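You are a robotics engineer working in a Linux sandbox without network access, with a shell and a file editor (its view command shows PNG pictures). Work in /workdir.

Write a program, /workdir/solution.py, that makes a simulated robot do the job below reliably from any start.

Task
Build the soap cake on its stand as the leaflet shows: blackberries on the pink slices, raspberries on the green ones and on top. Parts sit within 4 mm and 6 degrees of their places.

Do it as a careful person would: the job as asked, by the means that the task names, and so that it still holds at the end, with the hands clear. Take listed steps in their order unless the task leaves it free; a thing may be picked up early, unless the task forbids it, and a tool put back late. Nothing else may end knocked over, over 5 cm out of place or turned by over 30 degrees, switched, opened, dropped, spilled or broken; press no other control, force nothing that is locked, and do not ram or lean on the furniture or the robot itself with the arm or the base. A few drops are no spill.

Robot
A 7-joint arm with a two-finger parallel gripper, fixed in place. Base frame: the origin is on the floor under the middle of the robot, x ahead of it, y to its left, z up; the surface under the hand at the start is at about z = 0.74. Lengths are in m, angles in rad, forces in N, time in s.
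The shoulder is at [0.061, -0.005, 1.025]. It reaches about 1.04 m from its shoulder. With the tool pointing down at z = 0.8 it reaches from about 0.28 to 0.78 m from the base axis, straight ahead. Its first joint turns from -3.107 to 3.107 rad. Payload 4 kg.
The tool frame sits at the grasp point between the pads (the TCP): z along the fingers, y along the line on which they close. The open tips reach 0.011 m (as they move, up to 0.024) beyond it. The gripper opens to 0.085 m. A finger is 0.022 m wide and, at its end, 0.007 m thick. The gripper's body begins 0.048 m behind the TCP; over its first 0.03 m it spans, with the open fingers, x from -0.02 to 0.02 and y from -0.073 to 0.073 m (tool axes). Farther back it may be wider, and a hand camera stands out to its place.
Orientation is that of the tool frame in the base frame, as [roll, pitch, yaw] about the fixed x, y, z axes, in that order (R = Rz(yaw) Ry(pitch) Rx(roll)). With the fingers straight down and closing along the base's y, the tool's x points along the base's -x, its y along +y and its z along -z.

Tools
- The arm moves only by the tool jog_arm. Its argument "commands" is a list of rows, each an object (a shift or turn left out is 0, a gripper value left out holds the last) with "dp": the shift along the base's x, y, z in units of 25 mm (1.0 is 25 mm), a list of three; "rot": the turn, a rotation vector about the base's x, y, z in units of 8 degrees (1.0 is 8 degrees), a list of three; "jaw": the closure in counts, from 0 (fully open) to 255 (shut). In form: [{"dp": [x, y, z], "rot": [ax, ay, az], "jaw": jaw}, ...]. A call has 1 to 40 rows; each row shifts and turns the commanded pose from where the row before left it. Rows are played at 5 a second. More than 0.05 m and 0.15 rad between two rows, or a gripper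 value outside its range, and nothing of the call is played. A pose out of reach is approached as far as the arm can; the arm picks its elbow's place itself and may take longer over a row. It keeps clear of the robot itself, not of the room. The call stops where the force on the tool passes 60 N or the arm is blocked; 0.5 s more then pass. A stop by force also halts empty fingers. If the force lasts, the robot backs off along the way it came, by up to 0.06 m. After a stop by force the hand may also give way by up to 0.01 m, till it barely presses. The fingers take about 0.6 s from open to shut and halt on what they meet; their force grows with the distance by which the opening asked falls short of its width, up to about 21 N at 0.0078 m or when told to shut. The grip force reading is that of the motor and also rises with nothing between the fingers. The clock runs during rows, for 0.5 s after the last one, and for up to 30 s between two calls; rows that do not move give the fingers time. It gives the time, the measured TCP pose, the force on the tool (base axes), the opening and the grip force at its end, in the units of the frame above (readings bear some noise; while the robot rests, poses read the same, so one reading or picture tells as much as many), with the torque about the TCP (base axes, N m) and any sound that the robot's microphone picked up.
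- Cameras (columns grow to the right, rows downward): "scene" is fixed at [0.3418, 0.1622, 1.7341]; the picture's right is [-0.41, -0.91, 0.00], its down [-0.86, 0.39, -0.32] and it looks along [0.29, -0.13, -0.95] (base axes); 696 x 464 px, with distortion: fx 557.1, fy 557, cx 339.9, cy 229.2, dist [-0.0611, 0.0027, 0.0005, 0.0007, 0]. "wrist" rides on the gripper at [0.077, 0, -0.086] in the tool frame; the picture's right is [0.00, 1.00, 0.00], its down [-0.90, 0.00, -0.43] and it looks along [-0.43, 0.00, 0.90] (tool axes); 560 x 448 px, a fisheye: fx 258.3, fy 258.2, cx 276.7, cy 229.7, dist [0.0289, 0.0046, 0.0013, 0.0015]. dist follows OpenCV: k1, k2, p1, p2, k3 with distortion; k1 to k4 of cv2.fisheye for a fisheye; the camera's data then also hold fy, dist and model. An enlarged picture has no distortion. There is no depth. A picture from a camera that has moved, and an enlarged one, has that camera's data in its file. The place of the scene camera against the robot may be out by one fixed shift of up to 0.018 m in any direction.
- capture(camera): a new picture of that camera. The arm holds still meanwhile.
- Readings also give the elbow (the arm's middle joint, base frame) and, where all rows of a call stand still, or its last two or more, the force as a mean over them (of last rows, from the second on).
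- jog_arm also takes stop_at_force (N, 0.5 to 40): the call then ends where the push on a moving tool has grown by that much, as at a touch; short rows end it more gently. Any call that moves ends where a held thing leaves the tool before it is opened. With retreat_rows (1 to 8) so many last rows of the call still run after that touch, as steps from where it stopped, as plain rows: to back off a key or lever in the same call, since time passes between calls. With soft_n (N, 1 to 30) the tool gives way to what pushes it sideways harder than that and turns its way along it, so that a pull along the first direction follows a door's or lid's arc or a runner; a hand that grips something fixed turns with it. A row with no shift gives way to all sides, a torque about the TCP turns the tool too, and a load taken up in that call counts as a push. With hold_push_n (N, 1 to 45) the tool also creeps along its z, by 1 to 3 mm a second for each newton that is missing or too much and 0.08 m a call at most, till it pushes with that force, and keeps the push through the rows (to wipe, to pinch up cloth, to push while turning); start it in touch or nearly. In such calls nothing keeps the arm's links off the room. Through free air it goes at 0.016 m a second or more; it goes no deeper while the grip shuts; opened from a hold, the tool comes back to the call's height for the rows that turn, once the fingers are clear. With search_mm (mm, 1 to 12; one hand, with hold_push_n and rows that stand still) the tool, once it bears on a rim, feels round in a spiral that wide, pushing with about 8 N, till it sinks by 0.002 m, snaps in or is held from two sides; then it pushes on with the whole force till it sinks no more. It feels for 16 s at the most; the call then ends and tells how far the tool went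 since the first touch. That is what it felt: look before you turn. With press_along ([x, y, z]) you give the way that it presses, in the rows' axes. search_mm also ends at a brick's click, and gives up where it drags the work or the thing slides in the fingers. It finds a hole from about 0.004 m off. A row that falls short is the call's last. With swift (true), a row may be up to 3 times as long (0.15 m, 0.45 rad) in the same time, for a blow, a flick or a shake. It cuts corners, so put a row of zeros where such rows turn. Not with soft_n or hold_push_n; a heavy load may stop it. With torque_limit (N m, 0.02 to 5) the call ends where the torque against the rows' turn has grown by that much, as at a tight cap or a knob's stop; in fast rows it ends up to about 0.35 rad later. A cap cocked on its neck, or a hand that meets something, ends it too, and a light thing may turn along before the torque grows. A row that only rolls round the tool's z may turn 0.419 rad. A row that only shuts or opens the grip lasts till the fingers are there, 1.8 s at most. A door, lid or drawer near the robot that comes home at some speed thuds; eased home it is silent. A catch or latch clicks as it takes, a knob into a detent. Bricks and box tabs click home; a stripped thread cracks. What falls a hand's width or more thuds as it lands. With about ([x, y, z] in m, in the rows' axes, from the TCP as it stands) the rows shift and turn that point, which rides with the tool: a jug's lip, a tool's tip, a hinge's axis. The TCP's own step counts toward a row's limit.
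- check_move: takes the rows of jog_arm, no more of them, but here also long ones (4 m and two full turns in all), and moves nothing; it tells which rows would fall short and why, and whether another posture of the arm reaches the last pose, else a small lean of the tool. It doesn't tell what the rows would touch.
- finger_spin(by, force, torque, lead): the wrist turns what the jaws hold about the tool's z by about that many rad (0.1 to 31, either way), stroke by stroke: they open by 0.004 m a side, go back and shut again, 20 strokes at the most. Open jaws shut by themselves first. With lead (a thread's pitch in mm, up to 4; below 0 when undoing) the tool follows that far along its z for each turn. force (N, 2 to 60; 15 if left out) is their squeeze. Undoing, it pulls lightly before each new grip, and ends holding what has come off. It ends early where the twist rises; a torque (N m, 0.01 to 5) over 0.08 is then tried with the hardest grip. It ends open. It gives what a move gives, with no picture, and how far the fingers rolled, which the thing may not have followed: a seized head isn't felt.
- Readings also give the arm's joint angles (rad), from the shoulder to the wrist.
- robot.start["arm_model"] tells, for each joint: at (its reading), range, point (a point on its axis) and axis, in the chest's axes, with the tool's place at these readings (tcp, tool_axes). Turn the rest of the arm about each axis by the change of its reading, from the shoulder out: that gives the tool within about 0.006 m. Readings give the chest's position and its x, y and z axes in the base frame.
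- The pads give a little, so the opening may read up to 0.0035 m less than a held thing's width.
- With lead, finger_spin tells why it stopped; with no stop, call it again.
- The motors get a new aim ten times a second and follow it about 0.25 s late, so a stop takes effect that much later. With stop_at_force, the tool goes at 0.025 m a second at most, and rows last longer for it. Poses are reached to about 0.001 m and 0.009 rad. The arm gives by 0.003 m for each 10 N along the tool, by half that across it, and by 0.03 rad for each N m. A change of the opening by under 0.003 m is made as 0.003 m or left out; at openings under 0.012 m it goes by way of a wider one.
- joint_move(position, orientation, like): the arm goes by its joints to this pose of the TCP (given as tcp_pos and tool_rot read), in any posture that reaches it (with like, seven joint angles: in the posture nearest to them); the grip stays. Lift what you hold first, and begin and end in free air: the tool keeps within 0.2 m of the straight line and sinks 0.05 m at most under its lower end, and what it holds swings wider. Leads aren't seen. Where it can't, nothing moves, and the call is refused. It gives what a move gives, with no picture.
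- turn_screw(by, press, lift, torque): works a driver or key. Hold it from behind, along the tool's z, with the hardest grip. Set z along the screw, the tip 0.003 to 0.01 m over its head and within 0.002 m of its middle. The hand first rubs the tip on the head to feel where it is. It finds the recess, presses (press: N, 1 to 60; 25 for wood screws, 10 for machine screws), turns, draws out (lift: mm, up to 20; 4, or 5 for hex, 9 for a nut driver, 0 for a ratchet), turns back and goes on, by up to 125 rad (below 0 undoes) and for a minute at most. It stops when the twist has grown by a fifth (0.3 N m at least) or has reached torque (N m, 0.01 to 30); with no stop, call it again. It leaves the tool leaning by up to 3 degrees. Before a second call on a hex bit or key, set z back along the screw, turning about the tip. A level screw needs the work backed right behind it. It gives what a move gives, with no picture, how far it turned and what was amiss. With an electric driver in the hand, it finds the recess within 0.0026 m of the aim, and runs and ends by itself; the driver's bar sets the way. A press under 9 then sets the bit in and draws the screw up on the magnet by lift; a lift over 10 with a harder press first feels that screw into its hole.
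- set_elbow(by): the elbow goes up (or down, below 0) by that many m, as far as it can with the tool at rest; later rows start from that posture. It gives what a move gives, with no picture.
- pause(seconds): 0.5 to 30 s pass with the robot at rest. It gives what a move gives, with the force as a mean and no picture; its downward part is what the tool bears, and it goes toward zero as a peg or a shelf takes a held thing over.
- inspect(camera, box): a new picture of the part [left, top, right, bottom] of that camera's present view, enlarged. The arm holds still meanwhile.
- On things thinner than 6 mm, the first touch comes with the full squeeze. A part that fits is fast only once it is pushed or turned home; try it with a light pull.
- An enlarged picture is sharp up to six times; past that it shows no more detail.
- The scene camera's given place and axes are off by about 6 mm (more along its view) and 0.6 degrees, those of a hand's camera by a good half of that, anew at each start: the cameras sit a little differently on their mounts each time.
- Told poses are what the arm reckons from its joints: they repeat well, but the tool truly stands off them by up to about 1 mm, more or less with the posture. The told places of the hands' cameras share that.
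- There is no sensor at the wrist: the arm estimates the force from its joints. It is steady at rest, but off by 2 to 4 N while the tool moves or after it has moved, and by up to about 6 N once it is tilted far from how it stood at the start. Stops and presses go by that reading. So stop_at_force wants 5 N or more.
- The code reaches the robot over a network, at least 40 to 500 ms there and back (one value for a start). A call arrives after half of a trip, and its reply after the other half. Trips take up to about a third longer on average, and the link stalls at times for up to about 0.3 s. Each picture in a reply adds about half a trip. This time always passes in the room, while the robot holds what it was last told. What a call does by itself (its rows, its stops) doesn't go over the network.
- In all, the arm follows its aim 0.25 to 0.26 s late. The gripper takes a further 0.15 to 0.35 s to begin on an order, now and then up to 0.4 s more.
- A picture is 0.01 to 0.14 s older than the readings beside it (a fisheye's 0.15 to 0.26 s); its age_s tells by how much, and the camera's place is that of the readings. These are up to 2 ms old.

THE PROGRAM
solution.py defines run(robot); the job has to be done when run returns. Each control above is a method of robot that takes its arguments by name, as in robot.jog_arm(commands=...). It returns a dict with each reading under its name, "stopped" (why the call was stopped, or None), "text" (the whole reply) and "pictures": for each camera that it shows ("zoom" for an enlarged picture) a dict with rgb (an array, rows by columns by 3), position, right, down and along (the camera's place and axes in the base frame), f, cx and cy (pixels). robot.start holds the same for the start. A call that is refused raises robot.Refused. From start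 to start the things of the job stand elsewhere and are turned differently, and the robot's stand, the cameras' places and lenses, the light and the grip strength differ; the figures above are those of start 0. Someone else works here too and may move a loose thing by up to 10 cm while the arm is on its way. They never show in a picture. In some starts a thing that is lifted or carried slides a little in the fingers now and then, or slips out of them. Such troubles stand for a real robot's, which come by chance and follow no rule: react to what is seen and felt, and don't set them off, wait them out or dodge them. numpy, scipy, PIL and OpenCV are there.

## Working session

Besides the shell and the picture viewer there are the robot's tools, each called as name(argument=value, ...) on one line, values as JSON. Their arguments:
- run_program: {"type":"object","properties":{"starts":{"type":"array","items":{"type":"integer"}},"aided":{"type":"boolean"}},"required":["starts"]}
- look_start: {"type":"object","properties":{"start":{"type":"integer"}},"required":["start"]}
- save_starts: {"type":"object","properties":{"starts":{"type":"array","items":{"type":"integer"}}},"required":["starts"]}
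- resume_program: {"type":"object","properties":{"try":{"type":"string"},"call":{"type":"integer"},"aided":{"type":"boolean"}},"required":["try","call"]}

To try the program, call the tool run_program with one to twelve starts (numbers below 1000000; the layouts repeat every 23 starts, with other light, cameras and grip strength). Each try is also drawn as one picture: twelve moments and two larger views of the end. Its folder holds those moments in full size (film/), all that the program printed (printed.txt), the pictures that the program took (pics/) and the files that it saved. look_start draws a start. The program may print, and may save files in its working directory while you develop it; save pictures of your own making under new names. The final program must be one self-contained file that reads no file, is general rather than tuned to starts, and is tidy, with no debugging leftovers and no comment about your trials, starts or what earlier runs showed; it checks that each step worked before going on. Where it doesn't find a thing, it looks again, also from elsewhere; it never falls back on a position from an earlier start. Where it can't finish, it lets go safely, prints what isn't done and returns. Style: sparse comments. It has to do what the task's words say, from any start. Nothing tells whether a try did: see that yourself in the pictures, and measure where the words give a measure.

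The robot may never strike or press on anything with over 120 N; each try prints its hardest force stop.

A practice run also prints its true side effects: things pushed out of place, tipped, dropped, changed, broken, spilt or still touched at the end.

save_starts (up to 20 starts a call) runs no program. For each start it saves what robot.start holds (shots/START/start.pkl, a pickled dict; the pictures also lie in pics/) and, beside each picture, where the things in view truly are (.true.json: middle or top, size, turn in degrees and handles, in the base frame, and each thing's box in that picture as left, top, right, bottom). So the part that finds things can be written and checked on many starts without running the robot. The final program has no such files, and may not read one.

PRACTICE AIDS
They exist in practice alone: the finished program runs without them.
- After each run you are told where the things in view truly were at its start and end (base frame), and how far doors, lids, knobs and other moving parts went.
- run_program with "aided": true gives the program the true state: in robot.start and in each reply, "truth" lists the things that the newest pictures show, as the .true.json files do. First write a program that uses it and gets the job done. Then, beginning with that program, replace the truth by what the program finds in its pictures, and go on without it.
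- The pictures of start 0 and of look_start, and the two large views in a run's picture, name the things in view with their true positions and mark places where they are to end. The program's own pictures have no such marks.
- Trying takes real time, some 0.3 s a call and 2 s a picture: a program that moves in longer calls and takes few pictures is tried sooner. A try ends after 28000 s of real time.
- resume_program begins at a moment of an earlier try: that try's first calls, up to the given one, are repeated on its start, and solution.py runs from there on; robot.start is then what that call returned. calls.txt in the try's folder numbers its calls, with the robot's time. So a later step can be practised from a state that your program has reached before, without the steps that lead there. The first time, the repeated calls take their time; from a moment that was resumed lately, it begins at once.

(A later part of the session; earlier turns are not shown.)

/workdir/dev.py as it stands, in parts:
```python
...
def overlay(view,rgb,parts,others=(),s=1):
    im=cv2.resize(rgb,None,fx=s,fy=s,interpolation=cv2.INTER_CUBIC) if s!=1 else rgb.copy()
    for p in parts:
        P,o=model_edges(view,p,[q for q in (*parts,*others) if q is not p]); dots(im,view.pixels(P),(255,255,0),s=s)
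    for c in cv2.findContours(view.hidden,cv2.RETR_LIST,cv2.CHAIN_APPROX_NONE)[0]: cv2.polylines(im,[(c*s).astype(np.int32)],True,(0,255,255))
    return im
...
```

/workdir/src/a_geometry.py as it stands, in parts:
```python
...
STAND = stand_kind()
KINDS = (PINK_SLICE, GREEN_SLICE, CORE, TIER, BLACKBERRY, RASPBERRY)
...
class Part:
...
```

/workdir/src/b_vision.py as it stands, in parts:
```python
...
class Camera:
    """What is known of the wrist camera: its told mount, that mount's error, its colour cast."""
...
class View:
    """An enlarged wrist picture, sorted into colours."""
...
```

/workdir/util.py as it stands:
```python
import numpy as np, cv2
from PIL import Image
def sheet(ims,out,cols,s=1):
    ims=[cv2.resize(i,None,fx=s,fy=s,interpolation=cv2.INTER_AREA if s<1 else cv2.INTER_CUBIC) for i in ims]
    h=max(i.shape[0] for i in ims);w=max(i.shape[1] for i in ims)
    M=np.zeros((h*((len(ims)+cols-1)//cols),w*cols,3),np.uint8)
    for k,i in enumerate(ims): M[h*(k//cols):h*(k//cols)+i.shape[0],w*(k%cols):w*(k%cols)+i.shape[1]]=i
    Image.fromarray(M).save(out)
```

```bash
cd /workdir && cut -c1-170 runs/010_start0/log.txt | grep -v " sight " | head -150
```

```text
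c24 choose    effort=1.62
c33 gripped    opening=0.0525 miss=[-0.3 0.1 1.0]
c34 held v13 pink slice [532.8, 316.1, 771.0] edges=0.97 share=0.97 shift=[-0.6 -0.8 1.0] turn=[0.0 0.3 -0.1]
c36 held v14 pink slice [558.7, 86.8, 833.4] edges=1.00 share=0.95 shift=[0.1 -0.4 0.4] turn=[0.1 0.7 0.2]
c36 cake v14 stand [550.2, 33.3, 765.9] edges=1.00 shift=[0.0 0.7 -0.2]
c42 put    short=[-0.1 0.3 -0.0] entry=9.00 force=[-2.3 -0.8 3.0]
c45 cake v15 stand [550.3, 32.4, 766.1] edges=1.00 shift=[0.0 -0.9 0.1]
c45 placed v15 pink slice [558.4, 87.9, 813.0] edges=1.00 miss=[0.3 -0.3 -0.0] turn=[-0.5 -0.5 -0.0]
c45 choose    effort=1.63
c53 gripped    opening=0.0525 miss=[0.3 0.3 0.9]
c54 held v19 pink slice [628.9, 218.6, 771.2] edges=0.97 share=0.96 shift=[-1.2 -0.5 0.8] turn=[0.1 0.8 -0.4]
c56 held v20 pink slice [543.1, -23.7, 833.3] edges=1.00 share=0.94 shift=[0.1 0.1 0.1] turn=[-0.1 0.5 -0.3]
c56 cake v20 stand [550.1, 32.5, 764.7] edges=1.00 shift=[-0.1 0.0 -1.3]
c66   STOP jog_arm stopped in row 6: the force on the tool changed by as much as was asked; the commanded pose now lies on the row's line, as far along as the tool got [0
c66 put    short=[-0.4 0.5 1.3] entry=9.00 force=[-0.5 -0.7 1.0]
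c69 cake v21 stand [549.9, 32.1, 765.1] edges=0.92 shift=[-0.2 -0.4 0.4]
c69 placed v21 pink slice [542.5, -23.8, 813.3] edges=0.86 miss=[0.8 0.9 1.2] turn=[0.5 -0.9 -0.1]
c69 choose    effort=1.76
c77 gripped    opening=0.0525 miss=[-0.2 0.3 0.2]
c78 held v25 pink slice [532.8, -290.4, 770.9] edges=0.97 share=0.97 shift=[-1.3 -0.5 0.5] turn=[0.1 0.5 -0.1]
c80 held v26 pink slice [605.9, 23.7, 832.8] edges=0.98 share=0.95 shift=[0.1 0.1 0.1] turn=[-0.1 0.5 -0.2]
c80 cake v26 stand [550.5, 32.0, 765.8] edges=0.99 shift=[0.5 -0.1 0.7]
c90 put    short=[0.4 0.5 0.2] entry=9.00 force=[-1.4 0.8 1.6]
c93 cake v27 stand [550.9, 32.2, 766.7] edges=0.82 shift=[0.4 0.2 0.9]
c93 placed v27 pink slice [607.4, 24.2, 813.0] edges=0.92 miss=[1.3 0.5 -0.7] turn=[0.5 -0.4 -0.3]
c93 choose    effort=2.05
c101 gripped    opening=0.0525 miss=[-0.1 -0.1 -0.1]
c102 held v31 pink slice [629.3, -281.4, 770.7] edges=0.97 share=0.96 shift=[-1.1 -0.5 0.1] turn=[0.1 0.6 0.2]
c104 held v32 pink slice [496.1, 39.6, 835.1] edges=0.99 share=0.96 shift=[0.2 -0.1 -0.4] turn=[-0.0 -0.2 -0.0]
c104 cake v32 stand [551.1, 32.8, 765.3] edges=0.92 shift=[0.1 0.7 -1.4]
c114   STOP jog_arm stopped in row 6: the force on the tool changed by as much as was asked; the commanded pose now lies on the row's line, as far along as the tool got [
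c114 put    short=[0.0 -0.3 1.0] entry=9.00 force=[0.0 1.0 1.1]
c117 cake v33 stand [551.0, 32.3, 765.3] edges=0.98 shift=[-0.1 -0.5 0.0]
c117 placed v33 pink slice [495.7, 40.2, 812.9] edges=0.98 miss=[-0.1 0.3 0.6] turn=[0.3 -0.2 -0.0]
c117 choose    effort=2.43
c126 gripped    opening=0.0525 miss=[0.5 -0.5 0.1]
c127 held v37 green slice [619.5, -183.7, 771.2] edges=0.94 share=0.97 shift=[0.1 -0.8 -0.0] turn=[-0.0 0.4 -0.1]
c129 held v38 green slice [596.0, 65.7, 870.8] edges=0.98 share=0.94 shift=[-0.3 -0.2 0.7] turn=[0.1 0.3 0.2]
c129 cake v38 stand [550.5, 32.5, 766.3] edges=0.90 shift=[-0.5 0.2 1.0]
c132 put    short=[-0.5 0.9 -0.4] entry=47.22 force=[-1.8 2.1 0.7]
c135 cake v39 stand [550.4, 32.6, 765.4] edges=0.85 shift=[-0.1 0.1 -0.9]
c135 placed v39 green slice [594.6, 66.3, 813.2] edges=0.92 miss=[-0.8 0.6 0.7] turn=[0.2 0.7 0.5]
c135 choose    effort=2.53
c143 gripped    opening=0.0525 miss=[0.4 0.3 0.0]
c144 held v43 green slice [532.4, 218.4, 770.7] edges=0.97 share=0.97 shift=[-0.5 -0.5 0.2] turn=[0.1 0.6 0.1]
c146 held v44 green slice [585.4, -13.9, 871.7] edges=0.99 share=0.96 shift=[-0.2 -0.1 0.4] turn=[-0.0 0.0 -0.2]
c146 cake v44 stand [550.7, 32.4, 765.9] edges=0.85 shift=[0.4 -0.2 0.4]
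c152 put    short=[-0.1 0.0 -0.4] entry=47.22 force=[-2.2 0.5 1.7]
c155 cake v45 stand [552.0, 31.8, 766.4] edges=0.75 shift=[1.2 -0.6 0.6]
c155 placed v45 green slice [585.0, -13.4, 813.4] edges=1.00 miss=[-0.2 -0.6 -0.0] turn=[-0.1 0.4 -0.1]
c155 choose    effort=2.70
c163 gripped    opening=0.0525 miss=[0.2 0.3 1.0]
c164 held v49 green slice [522.6, -193.4, 770.9] edges=0.95 share=0.97 shift=[-0.7 -0.9 1.0] turn=[-0.1 0.2 0.2]
c166 held v50 green slice [519.3, 75.5, 872.0] edges=0.97 share=0.94 shift=[-0.2 -0.0 0.3] turn=[0.1 0.2 0.2]
c166 cake v50 stand [550.3, 32.3, 767.0] edges=0.93 shift=[-1.6 0.6 0.6]
c171 put    short=[0.2 0.1 0.2] entry=47.22 force=[0.5 0.1 2.3]
c174 cake v51 stand [550.3, 32.6, 766.5] edges=0.95 shift=[0.0 0.2 -0.5]
c174 placed v51 green slice [517.1, 77.3, 814.0] edges=0.96 miss=[-0.5 -0.1 0.6] turn=[0.1 0.3 0.2]
c174 choose    effort=3.35
c182 gripped    opening=0.0525 miss=[0.6 0.4 0.4]
c183 held v55 green slice [629.8, 316.6, 771.6] edges=0.94 share=0.97 shift=[0.3 -0.8 -0.2] turn=[-0.1 1.0 0.2]
c187 held v56 green slice [505.8, -1.0, 872.7] edges=0.97 share=0.96 shift=[-0.1 0.1 0.2] turn=[-0.1 0.2 0.0]
c187 cake v56 stand [550.4, 31.8, 766.8] edges=0.91 shift=[0.1 -0.8 0.3]
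c191   STOP jog_arm stopped in row 6: the force on the tool changed by as much as was asked; the commanded pose now lies on the row's line, as far along as the tool got [
c191 put    short=[0.1 -0.1 2.4] entry=47.22 force=[-0.9 -0.5 0.4]
c193 held v57 green slice [506.9, -1.6, 873.5] edges=0.96 share=0.96 shift=[0.0 -0.0 -0.0] turn=[-0.0 -0.1 0.0]
c193 cake v57 stand [550.6, 32.2, 766.7] edges=0.87 shift=[0.1 0.4 -0.0]
c197   STOP jog_arm stopped in row 6: the force on the tool changed by as much as was asked; the commanded pose now lies on the row's line, as far along as the tool got [
c197 put    short=[-0.5 0.2 1.0] entry=47.22 force=[-2.2 -0.2 0.3]
c200 cake v58 stand [550.7, 32.0, 766.7] edges=0.97 shift=[0.1 -0.2 -0.0]
c200 placed v58 green slice [505.6, -0.6, 813.9] edges=1.00 miss=[-0.7 -0.7 0.2] turn=[0.1 0.7 0.7]
c200 choose    effort=2.60
c210 gripped    opening=0.056 miss=[0.9 -0.2 0.3]
c211 held v62 core [706.6, 21.5, 773.6] edges=0.95 share=0.99 shift=[-1.2 -0.6 4.7] turn=[-0.0 -0.6 0.1]
c213 held v63 core [552.5, 31.4, 886.1] edges=0.87 share=0.98 shift=[0.4 -0.1 -2.0] turn=[0.0 0.8 0.1]
c213 cake v63 stand [550.5, 31.9, 767.2] edges=0.80 shift=[-0.2 -0.1 0.5]
c216 put    short=[-0.0 -0.1 -0.1] entry=47.60 force=[-1.0 1.1 -0.5]
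c219 cake v64 stand [550.6, 30.7, 767.2] edges=0.65 shift=[0.1 -1.2 -0.1]
c219 placed v64 core [551.7, 29.9, 822.8] edges=0.81 miss=[1.7 -1.3 -2.4] turn=[-0.9 -0.6 0.2]
c219 choose    effort=3.30
c227 gripped    opening=0.038 miss=[0.7 -0.1 0.3]
c228 held v68 tier [734.0, -60.6, 754.1] edges=0.88 share=0.94 shift=[-2.8 -0.6 3.6] turn=[0.0 0.8 0.0]
c230 held v69 tier [552.2, 29.7, 894.0] edges=0.97 share=0.93 shift=[-0.8 -0.0 1.5] turn=[0.0 0.4 0.0]
c230 cake v69 stand [550.8, 32.1, 767.2] edges=0.75 shift=[0.3 1.4 0.0]
c232 put    short=[0.2 -0.1 -0.0] entry=10.00 force=[-1.3 -0.6 0.1]
c235 cake v70 stand [551.1, 32.0, 767.2] edges=0.76 shift=[0.3 -0.1 0.0]
c235 placed v70 tier [552.3, 32.0, 873.2] edges=0.84 miss=[1.2 0.2 -0.8] turn=[0.2 0.0 -0.0]
c235 choose    effort=3.18
c243 gripped    opening=0.0209 miss=[-0.3 0.6 0.0]
c244 held v74 blackberry [711.0, -150.3, 746.8] edges=0.65 share=0.85 shift=[-4.5 1.1 7.9] turn=[0.0 0.0 0.0]
c246 held v75 blackberry [610.1, 23.3, 866.8] edges=0.67 share=0.96 shift=[1.0 -0.5 -1.1] turn=[0.0 -0.0 -0.0]
c246 cake v75 stand [551.9, 31.4, 766.1] edges=0.63 shift=[0.8 -0.6 -1.1]
c250 put    short=[-0.2 0.2 0.4] entry=9.00 force=[-0.3 -0.6 1.2]
c253 cake v76 stand [551.8, 31.2, 764.9] edges=0.69 shift=[-0.1 -0.1 -1.1]
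c253 placed v76 blackberry [610.0, 23.2, 842.8] edges=0.98 miss=[1.5 0.4 0.3] turn=[-0.1 0.2 -0.2]
c253 choose    effort=3.44
c262 gripped    opening=0.0209 miss=[-0.0 0.0 -0.1]
c263 held v80 blackberry [716.0, -197.3, 755.0] edges=0.86 share=0.83 shift=[-0.8 -0.6 -0.6] turn=[0.0 0.0 -0.0]
c265 held v81 blackberry [559.0, 84.4, 855.1] edges=0.62 share=0.98 shift=[-5.1 0.2 9.0] turn=[-0.0 -0.0 0.0]
c265 cake v81 stand [551.0, 32.9, 767.2] edges=0.83 shift=[-0.9 1.7 2.3]
c268 put    short=[0.5 0.3 0.2] entry=3.00 force=[-1.4 -1.8 0.4]
c271 cake v82 stand [550.8, 32.3, 766.9] edges=0.84 shift=[-0.2 -0.6 -0.3]
c271 placed v82 blackberry [559.7, 89.8, 845.2] edges=0.95 miss=[0.9 -0.6 0.8] turn=[-0.1 0.2 -0.3]
c271 choose    effort=4.07
c279 gripped    opening=0.0212 miss=[0.9 0.0 0.6]
c280 held v86 blackberry [725.5, 291.9, 760.2] edges=0.95 share=0.83 shift=[3.3 -0.7 -4.8] turn=[0.0 -0.0 -0.0]
c282 held v87 blackberry [541.1, -27.5, 861.6] edges=0.80 share=0.90 shift=[-6.5 -0.6 7.6] turn=[-0.0 0.0 0.0]
c282 cake v87 stand [551.7, 32.1, 766.9] edges=0.74 shift=[0.9 -0.2 -0.0]
c284 put    short=[-0.6 -0.1 0.6] entry=3.00 force=[-1.5 0.3 0.1]
c287 cake v88 stand [551.8, 32.0, 768.1] edges=0.73 shift=[0.1 -0.1 1.1]
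c287 placed v88 blackberry [542.3, -25.1, 845.8] edges=0.83 miss=[0.7 -1.2 0.2] turn=[0.4 0.0 0.0]
c287 choose    effort=4.67
c295 gripped    opening=0.0212 miss=[1.0 0.2 0.6]
c296 held v92 blackberry [724.8, 342.2, 758.4] edges=0.92 share=0.85 shift=[2.3 -0.6 -3.4] turn=[0.0 0.0 -0.0]
c298 held v93 blackberry [493.0, 42.6, 861.6] edges=0.72 share=0.90 shift=[-6.3 -0.2 7.2] turn=[-0.0 -0.0 0.0]
c298 cake v93 stand [551.3, 31.5, 766.9] edges=0.78 shift=[-0.5 -0.5 -1.1]
c300 put    short=[-0.4 -0.3 -0.3] entry=3.00 force=[-1.3 -0.1 -1.2]
c303 cake v94 stand [551.2, 32.0, 766.4] edges=0.73 shift=[-0.1 0.5 -0.6]
c303 placed v94 blackberry [495.8, 40.3, 844.9] edges=0.90 miss=[-1.2 -0.2 1.0] turn=[0.1 0.1 -0.6]
c303 choose    effort=3.63
c312 gripped    opening=0.0209 miss=[-0.1 0.5 -0.1]
c313 held v98 raspberry [723.0, -246.7, 759.3] edges=1.00 share=0.84 shift=[2.0 -0.7 -4.6] turn=[0.0 -0.0 0.0]
c315 held v99 raspberry [597.1, 64.4, 866.7] edges=0.89 share=0.88 shift=[-1.6 -0.2 3.0] turn=[0.0 -0.0 0.0]
c315 cake v99 stand [550.6, 32.6, 765.5] edges=0.82 shift=[-0.5 0.5 -0.8]
c317 put    short=[0.4 0.3 0.6] entry=3.00 force=[-1.2 0.5 -0.4]
c320 cake v100 stand [550.3, 32.7, 766.2] edges=0.83 shift=[-0.3 0.1 0.7]
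c320 placed v100 raspberry [597.0, 68.9, 848.6] edges=1.00 miss=[2.0 1.1 4.9] turn=[0.3 -0.3 0.0]
c320 choose    effort=3.66
c328 gripped    opening=0.0209 miss=[1.1 -0.3 0.1]
c329 held v104 raspberry [722.5, 242.4, 749.8] edges=0.82 share=0.83 shift=[-1.7 -0.8 4.6] turn=[-0.0 0.0 -0.0]
c331 held v105 raspberry [583.1, -10.7, 856.3] edges=0.70 share=0.90 shift=[-4.5 -0.5 7.9] turn=[0.0 0.0 -0.0]
c331 cake v105 stand [552.3, 31.6, 768.3] edges=0.69 shift=[2.0 -1.1 2.1]
c333 put    short=[-0.2 0.4 -0.0] entry=7.56 force=[-1.0 -1.2 -0.2]
c336 cake v106 stand [551.5, 30.5, 768.4] edges=0.68 shift=[-0.8 -1.0 0.0]
c336 placed v106 raspberry [586.5, -17.8, 849.6] edges=0.99 miss=[2.5 -0.8 3.8] turn=[0.1 -0.1 0.2]
c336 choose    effort=3.87
c346 gripped    opening=0.0197 miss=[0.3 -1.3 -0.5]
c347 held v110 raspberry [722.7, 189.2, 742.8] edges=0.83 share=0.84 shift=[-6.2 -0.3 10.6] turn=[-0.0 0.0 -0.0]
c350 held v111 raspberry [516.6, 77.2, 864.3] edges=0.84 share=0.90 shift=[-2.0 -0.2 2.6] turn=[-0.0 0.0 -0.0]
c350 cake v111 stand [550.4, 32.4, 765.8] edges=0.72 shift=[-1.1 1.9 -2.5]
c352 put    short=[-0.1 -0.1 0.6] entry=9.00 force=[-2.4 0.0 1.0]
c355 cake v112 stand [550.0, 32.6, 764.7] edges=0.75 shift=[-0.3 0.2 -1.1]
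c355 placed v112 raspberry [517.8, 75.5, 847.8] edges=1.00 miss=[-3.6 0.2 5.6] turn=[0.2 0.2 0.1]
c355 choose    effort=4.53
c364 gripped    opening=0.0197 miss=[0.5 0.7 0.3]
c365 held v116 raspberry [725.2, -296.6, 747.7] edges=0.84 share=0.87 shift=[-4.0 -0.7 6.1] turn=[-0.0 0.0 -0.0]
c368 held v117 raspberry [503.8, -3.5, 854.2] edges=0.87 share=0.92 shift=[-5.0 -0.3 8.1] turn=[-0.0 0.0 -0.0]
c368 cake v117 stand [550.5, 31.8, 766.2] edges=0.81 shift=[0.5 -0.8 1.5]
c370 put    short=[-0.1 0.5 -0.1] entry=9.00 force=[-0.6 -0.1 0.2]
c373 cake v118 stand [550.4, 31.9, 765.5] edges=0.81 shift=[-0.1 0.1 -0.8]
```

View /workdir/runs/010_start0/film.png

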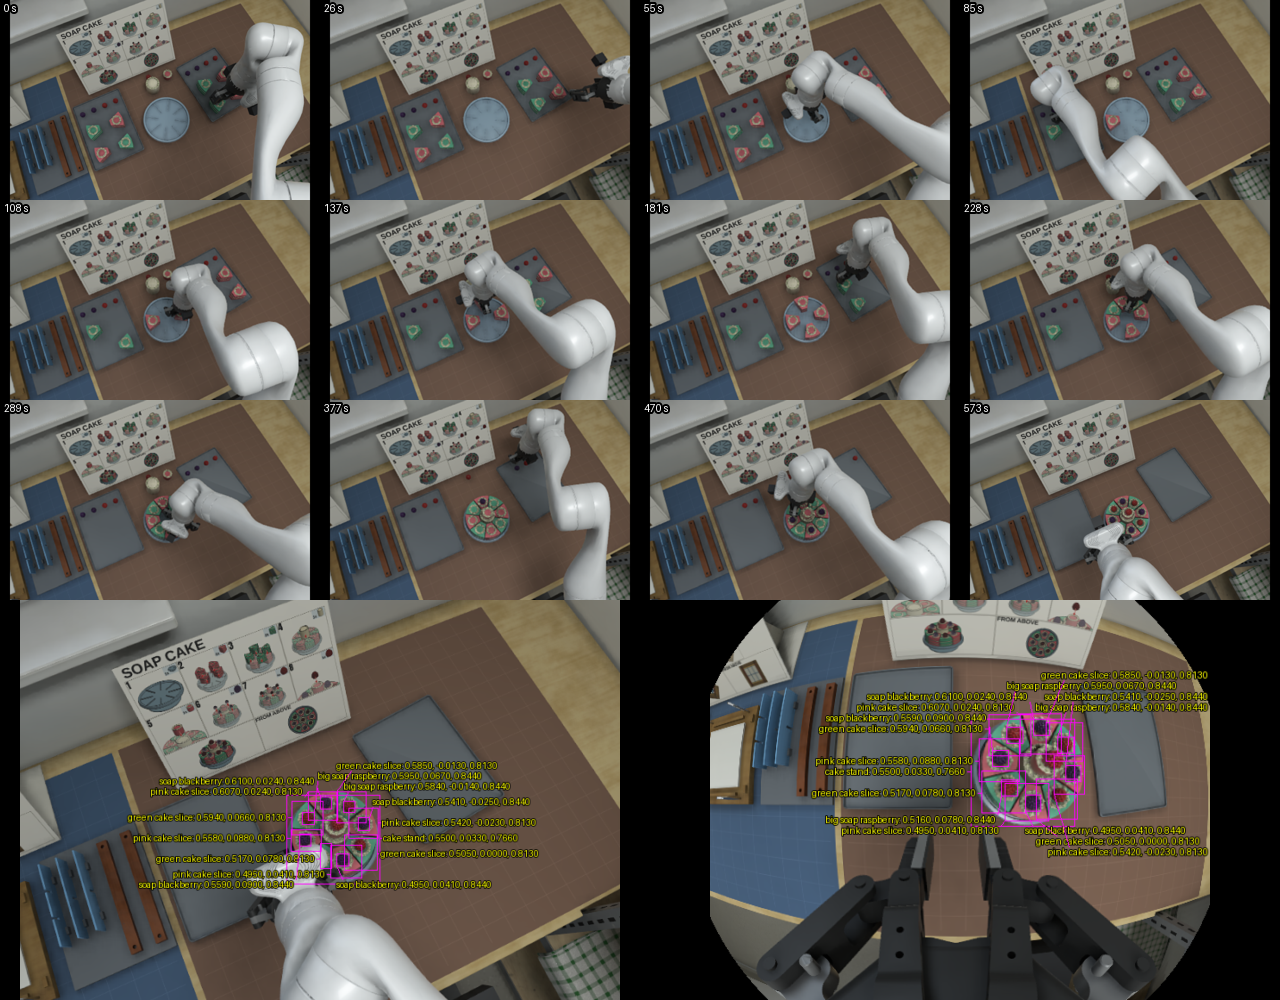

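```bash
cd /workdir && cat >> dev.py <<'E'
KIND={k.name:k for k in KINDS+(STAND,)}
class Run:
    def __init__(s,path):
        if not path.startswith('runs'): path='runs/'+path
        s.D=pickle.load(open(f'/workdir/{path}/log.pkl','rb')); s.cam=Camera.__new__(Camera); vars(s.cam).update(s.D['camera']); s.notes=s.D['notes']
    def view(s,i):
        e=s.D['pics'][i]; pic=dict(e['pic']); pic['rgb']=cv2.imdecode(pic['rgb'],1); v=View(s.cam,pic,e['w']); v.rgb=pic['rgb']; v.truth=e['truth']; v.index=i; return v
    def tagged(s,*tags): return [n for n in s.notes if n['tag'] in tags]
    def parts(s,l): return [Part(KIND[k],p) for k,p in l or []]
    def show(s,n,size=None):
        v=s.view(n['view']); P=s.parts(n['parts']); others=[q for q in s.parts(n['cake'])+s.parts(n['loose'])+s.parts(n['held'] and [n['held']]) if all(np.abs(q.middle-p.middle).max()>0.006 for p in P)]
        im=overlay(v,v.rgb,P,others); cv2.putText(im,f"v{n['view']} {n['tag']}",(5,20),0,0.6,(255,255,255),2)
        return cv2.resize(im,(size,size),interpolation=cv2.INTER_AREA) if size else im
E
grep " sight " runs/010_start0/log.txt | awk 'NR%3==0' | cut -c1-100 | tail -12; tail -8 runs/010_start0/log.txt | cut -c1-150
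python - <<'E'
from dev import *
R=Run('010_start0')
N=[n for n in R.tagged('held') if n['view'] in (13,14,62,63,68,69,74,75,86,87,110,111)]
sheet([R.show(n,400) for n in N],'tmp/a.png',4)
E
```

```text
c181 sight v54 green slice [629.5, 316.4, 771.0] share=0.97 edges=0.96
c209 sight v61 core [707.7, 22.6, 778.0] share=0.94 edges=0.86
c226 sight v67 tier [736.1, -59.9, 757.7] share=0.94 edges=0.82
c242 sight v73 blackberry [708.5, -146.2, 754.5] share=0.93 edges=0.89
c260 sight v79 blackberry [716.0, -197.0, 754.5] share=0.87 edges=0.93
c278 sight v85 blackberry [723.9, 292.5, 754.5] share=0.90 edges=0.98
c294 sight v91 blackberry [723.9, 342.6, 754.5] share=0.91 edges=0.94
c311 sight v97 raspberry [720.8, -246.7, 754.5] share=0.89 edges=0.88
c327 sight v103 raspberry [723.5, 243.8, 754.5] share=0.81 edges=0.97
c345 sight v109 raspberry [723.0, 194.3, 754.5] share=0.86 edges=0.91
c363 sight v115 raspberry [725.2, -298.3, 754.5] share=0.87 edges=0.94
c381 sight v121 raspberry [767.8, 18.8, 750.5] share=0.84 edges=0.93
c382 gripped    opening=0.0197 miss=[0.2 0.2 1.1]
c383 held v122 raspberry [768.4, 18.4, 751.1] edges=0.88 share=0.79 shift=[0.2 -0.5 0.5] turn=[-0.0 0.0 0.0]
c385 held v123 raspberry [554.6, 35.6, 915.0] edges=0.56 share=0.90 shift=[4.9 -0.4 0.9] turn=[0.0 0.0 -0.0]
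c385 cake v123 stand [550.5, 32.0, 766.5] edges=0.81 shift=[0.0 0.0 1.1]
c387 put    short=[0.5 0.4 1.2] entry=3.18 force=[-2.2 -1.1 2.5]
c390 cake v124 stand [551.0, 31.6, 766.9] edges=0.76 shift=[0.6 -0.4 0.4]
c390 placed v124 raspberry [553.3, 31.6, 898.5] edges=0.74 miss=[2.2 0.3 3.5] turn=[-0.3 -0.2 0.3]
calls 392 pics 126 cpu 35 sim 573.2
```

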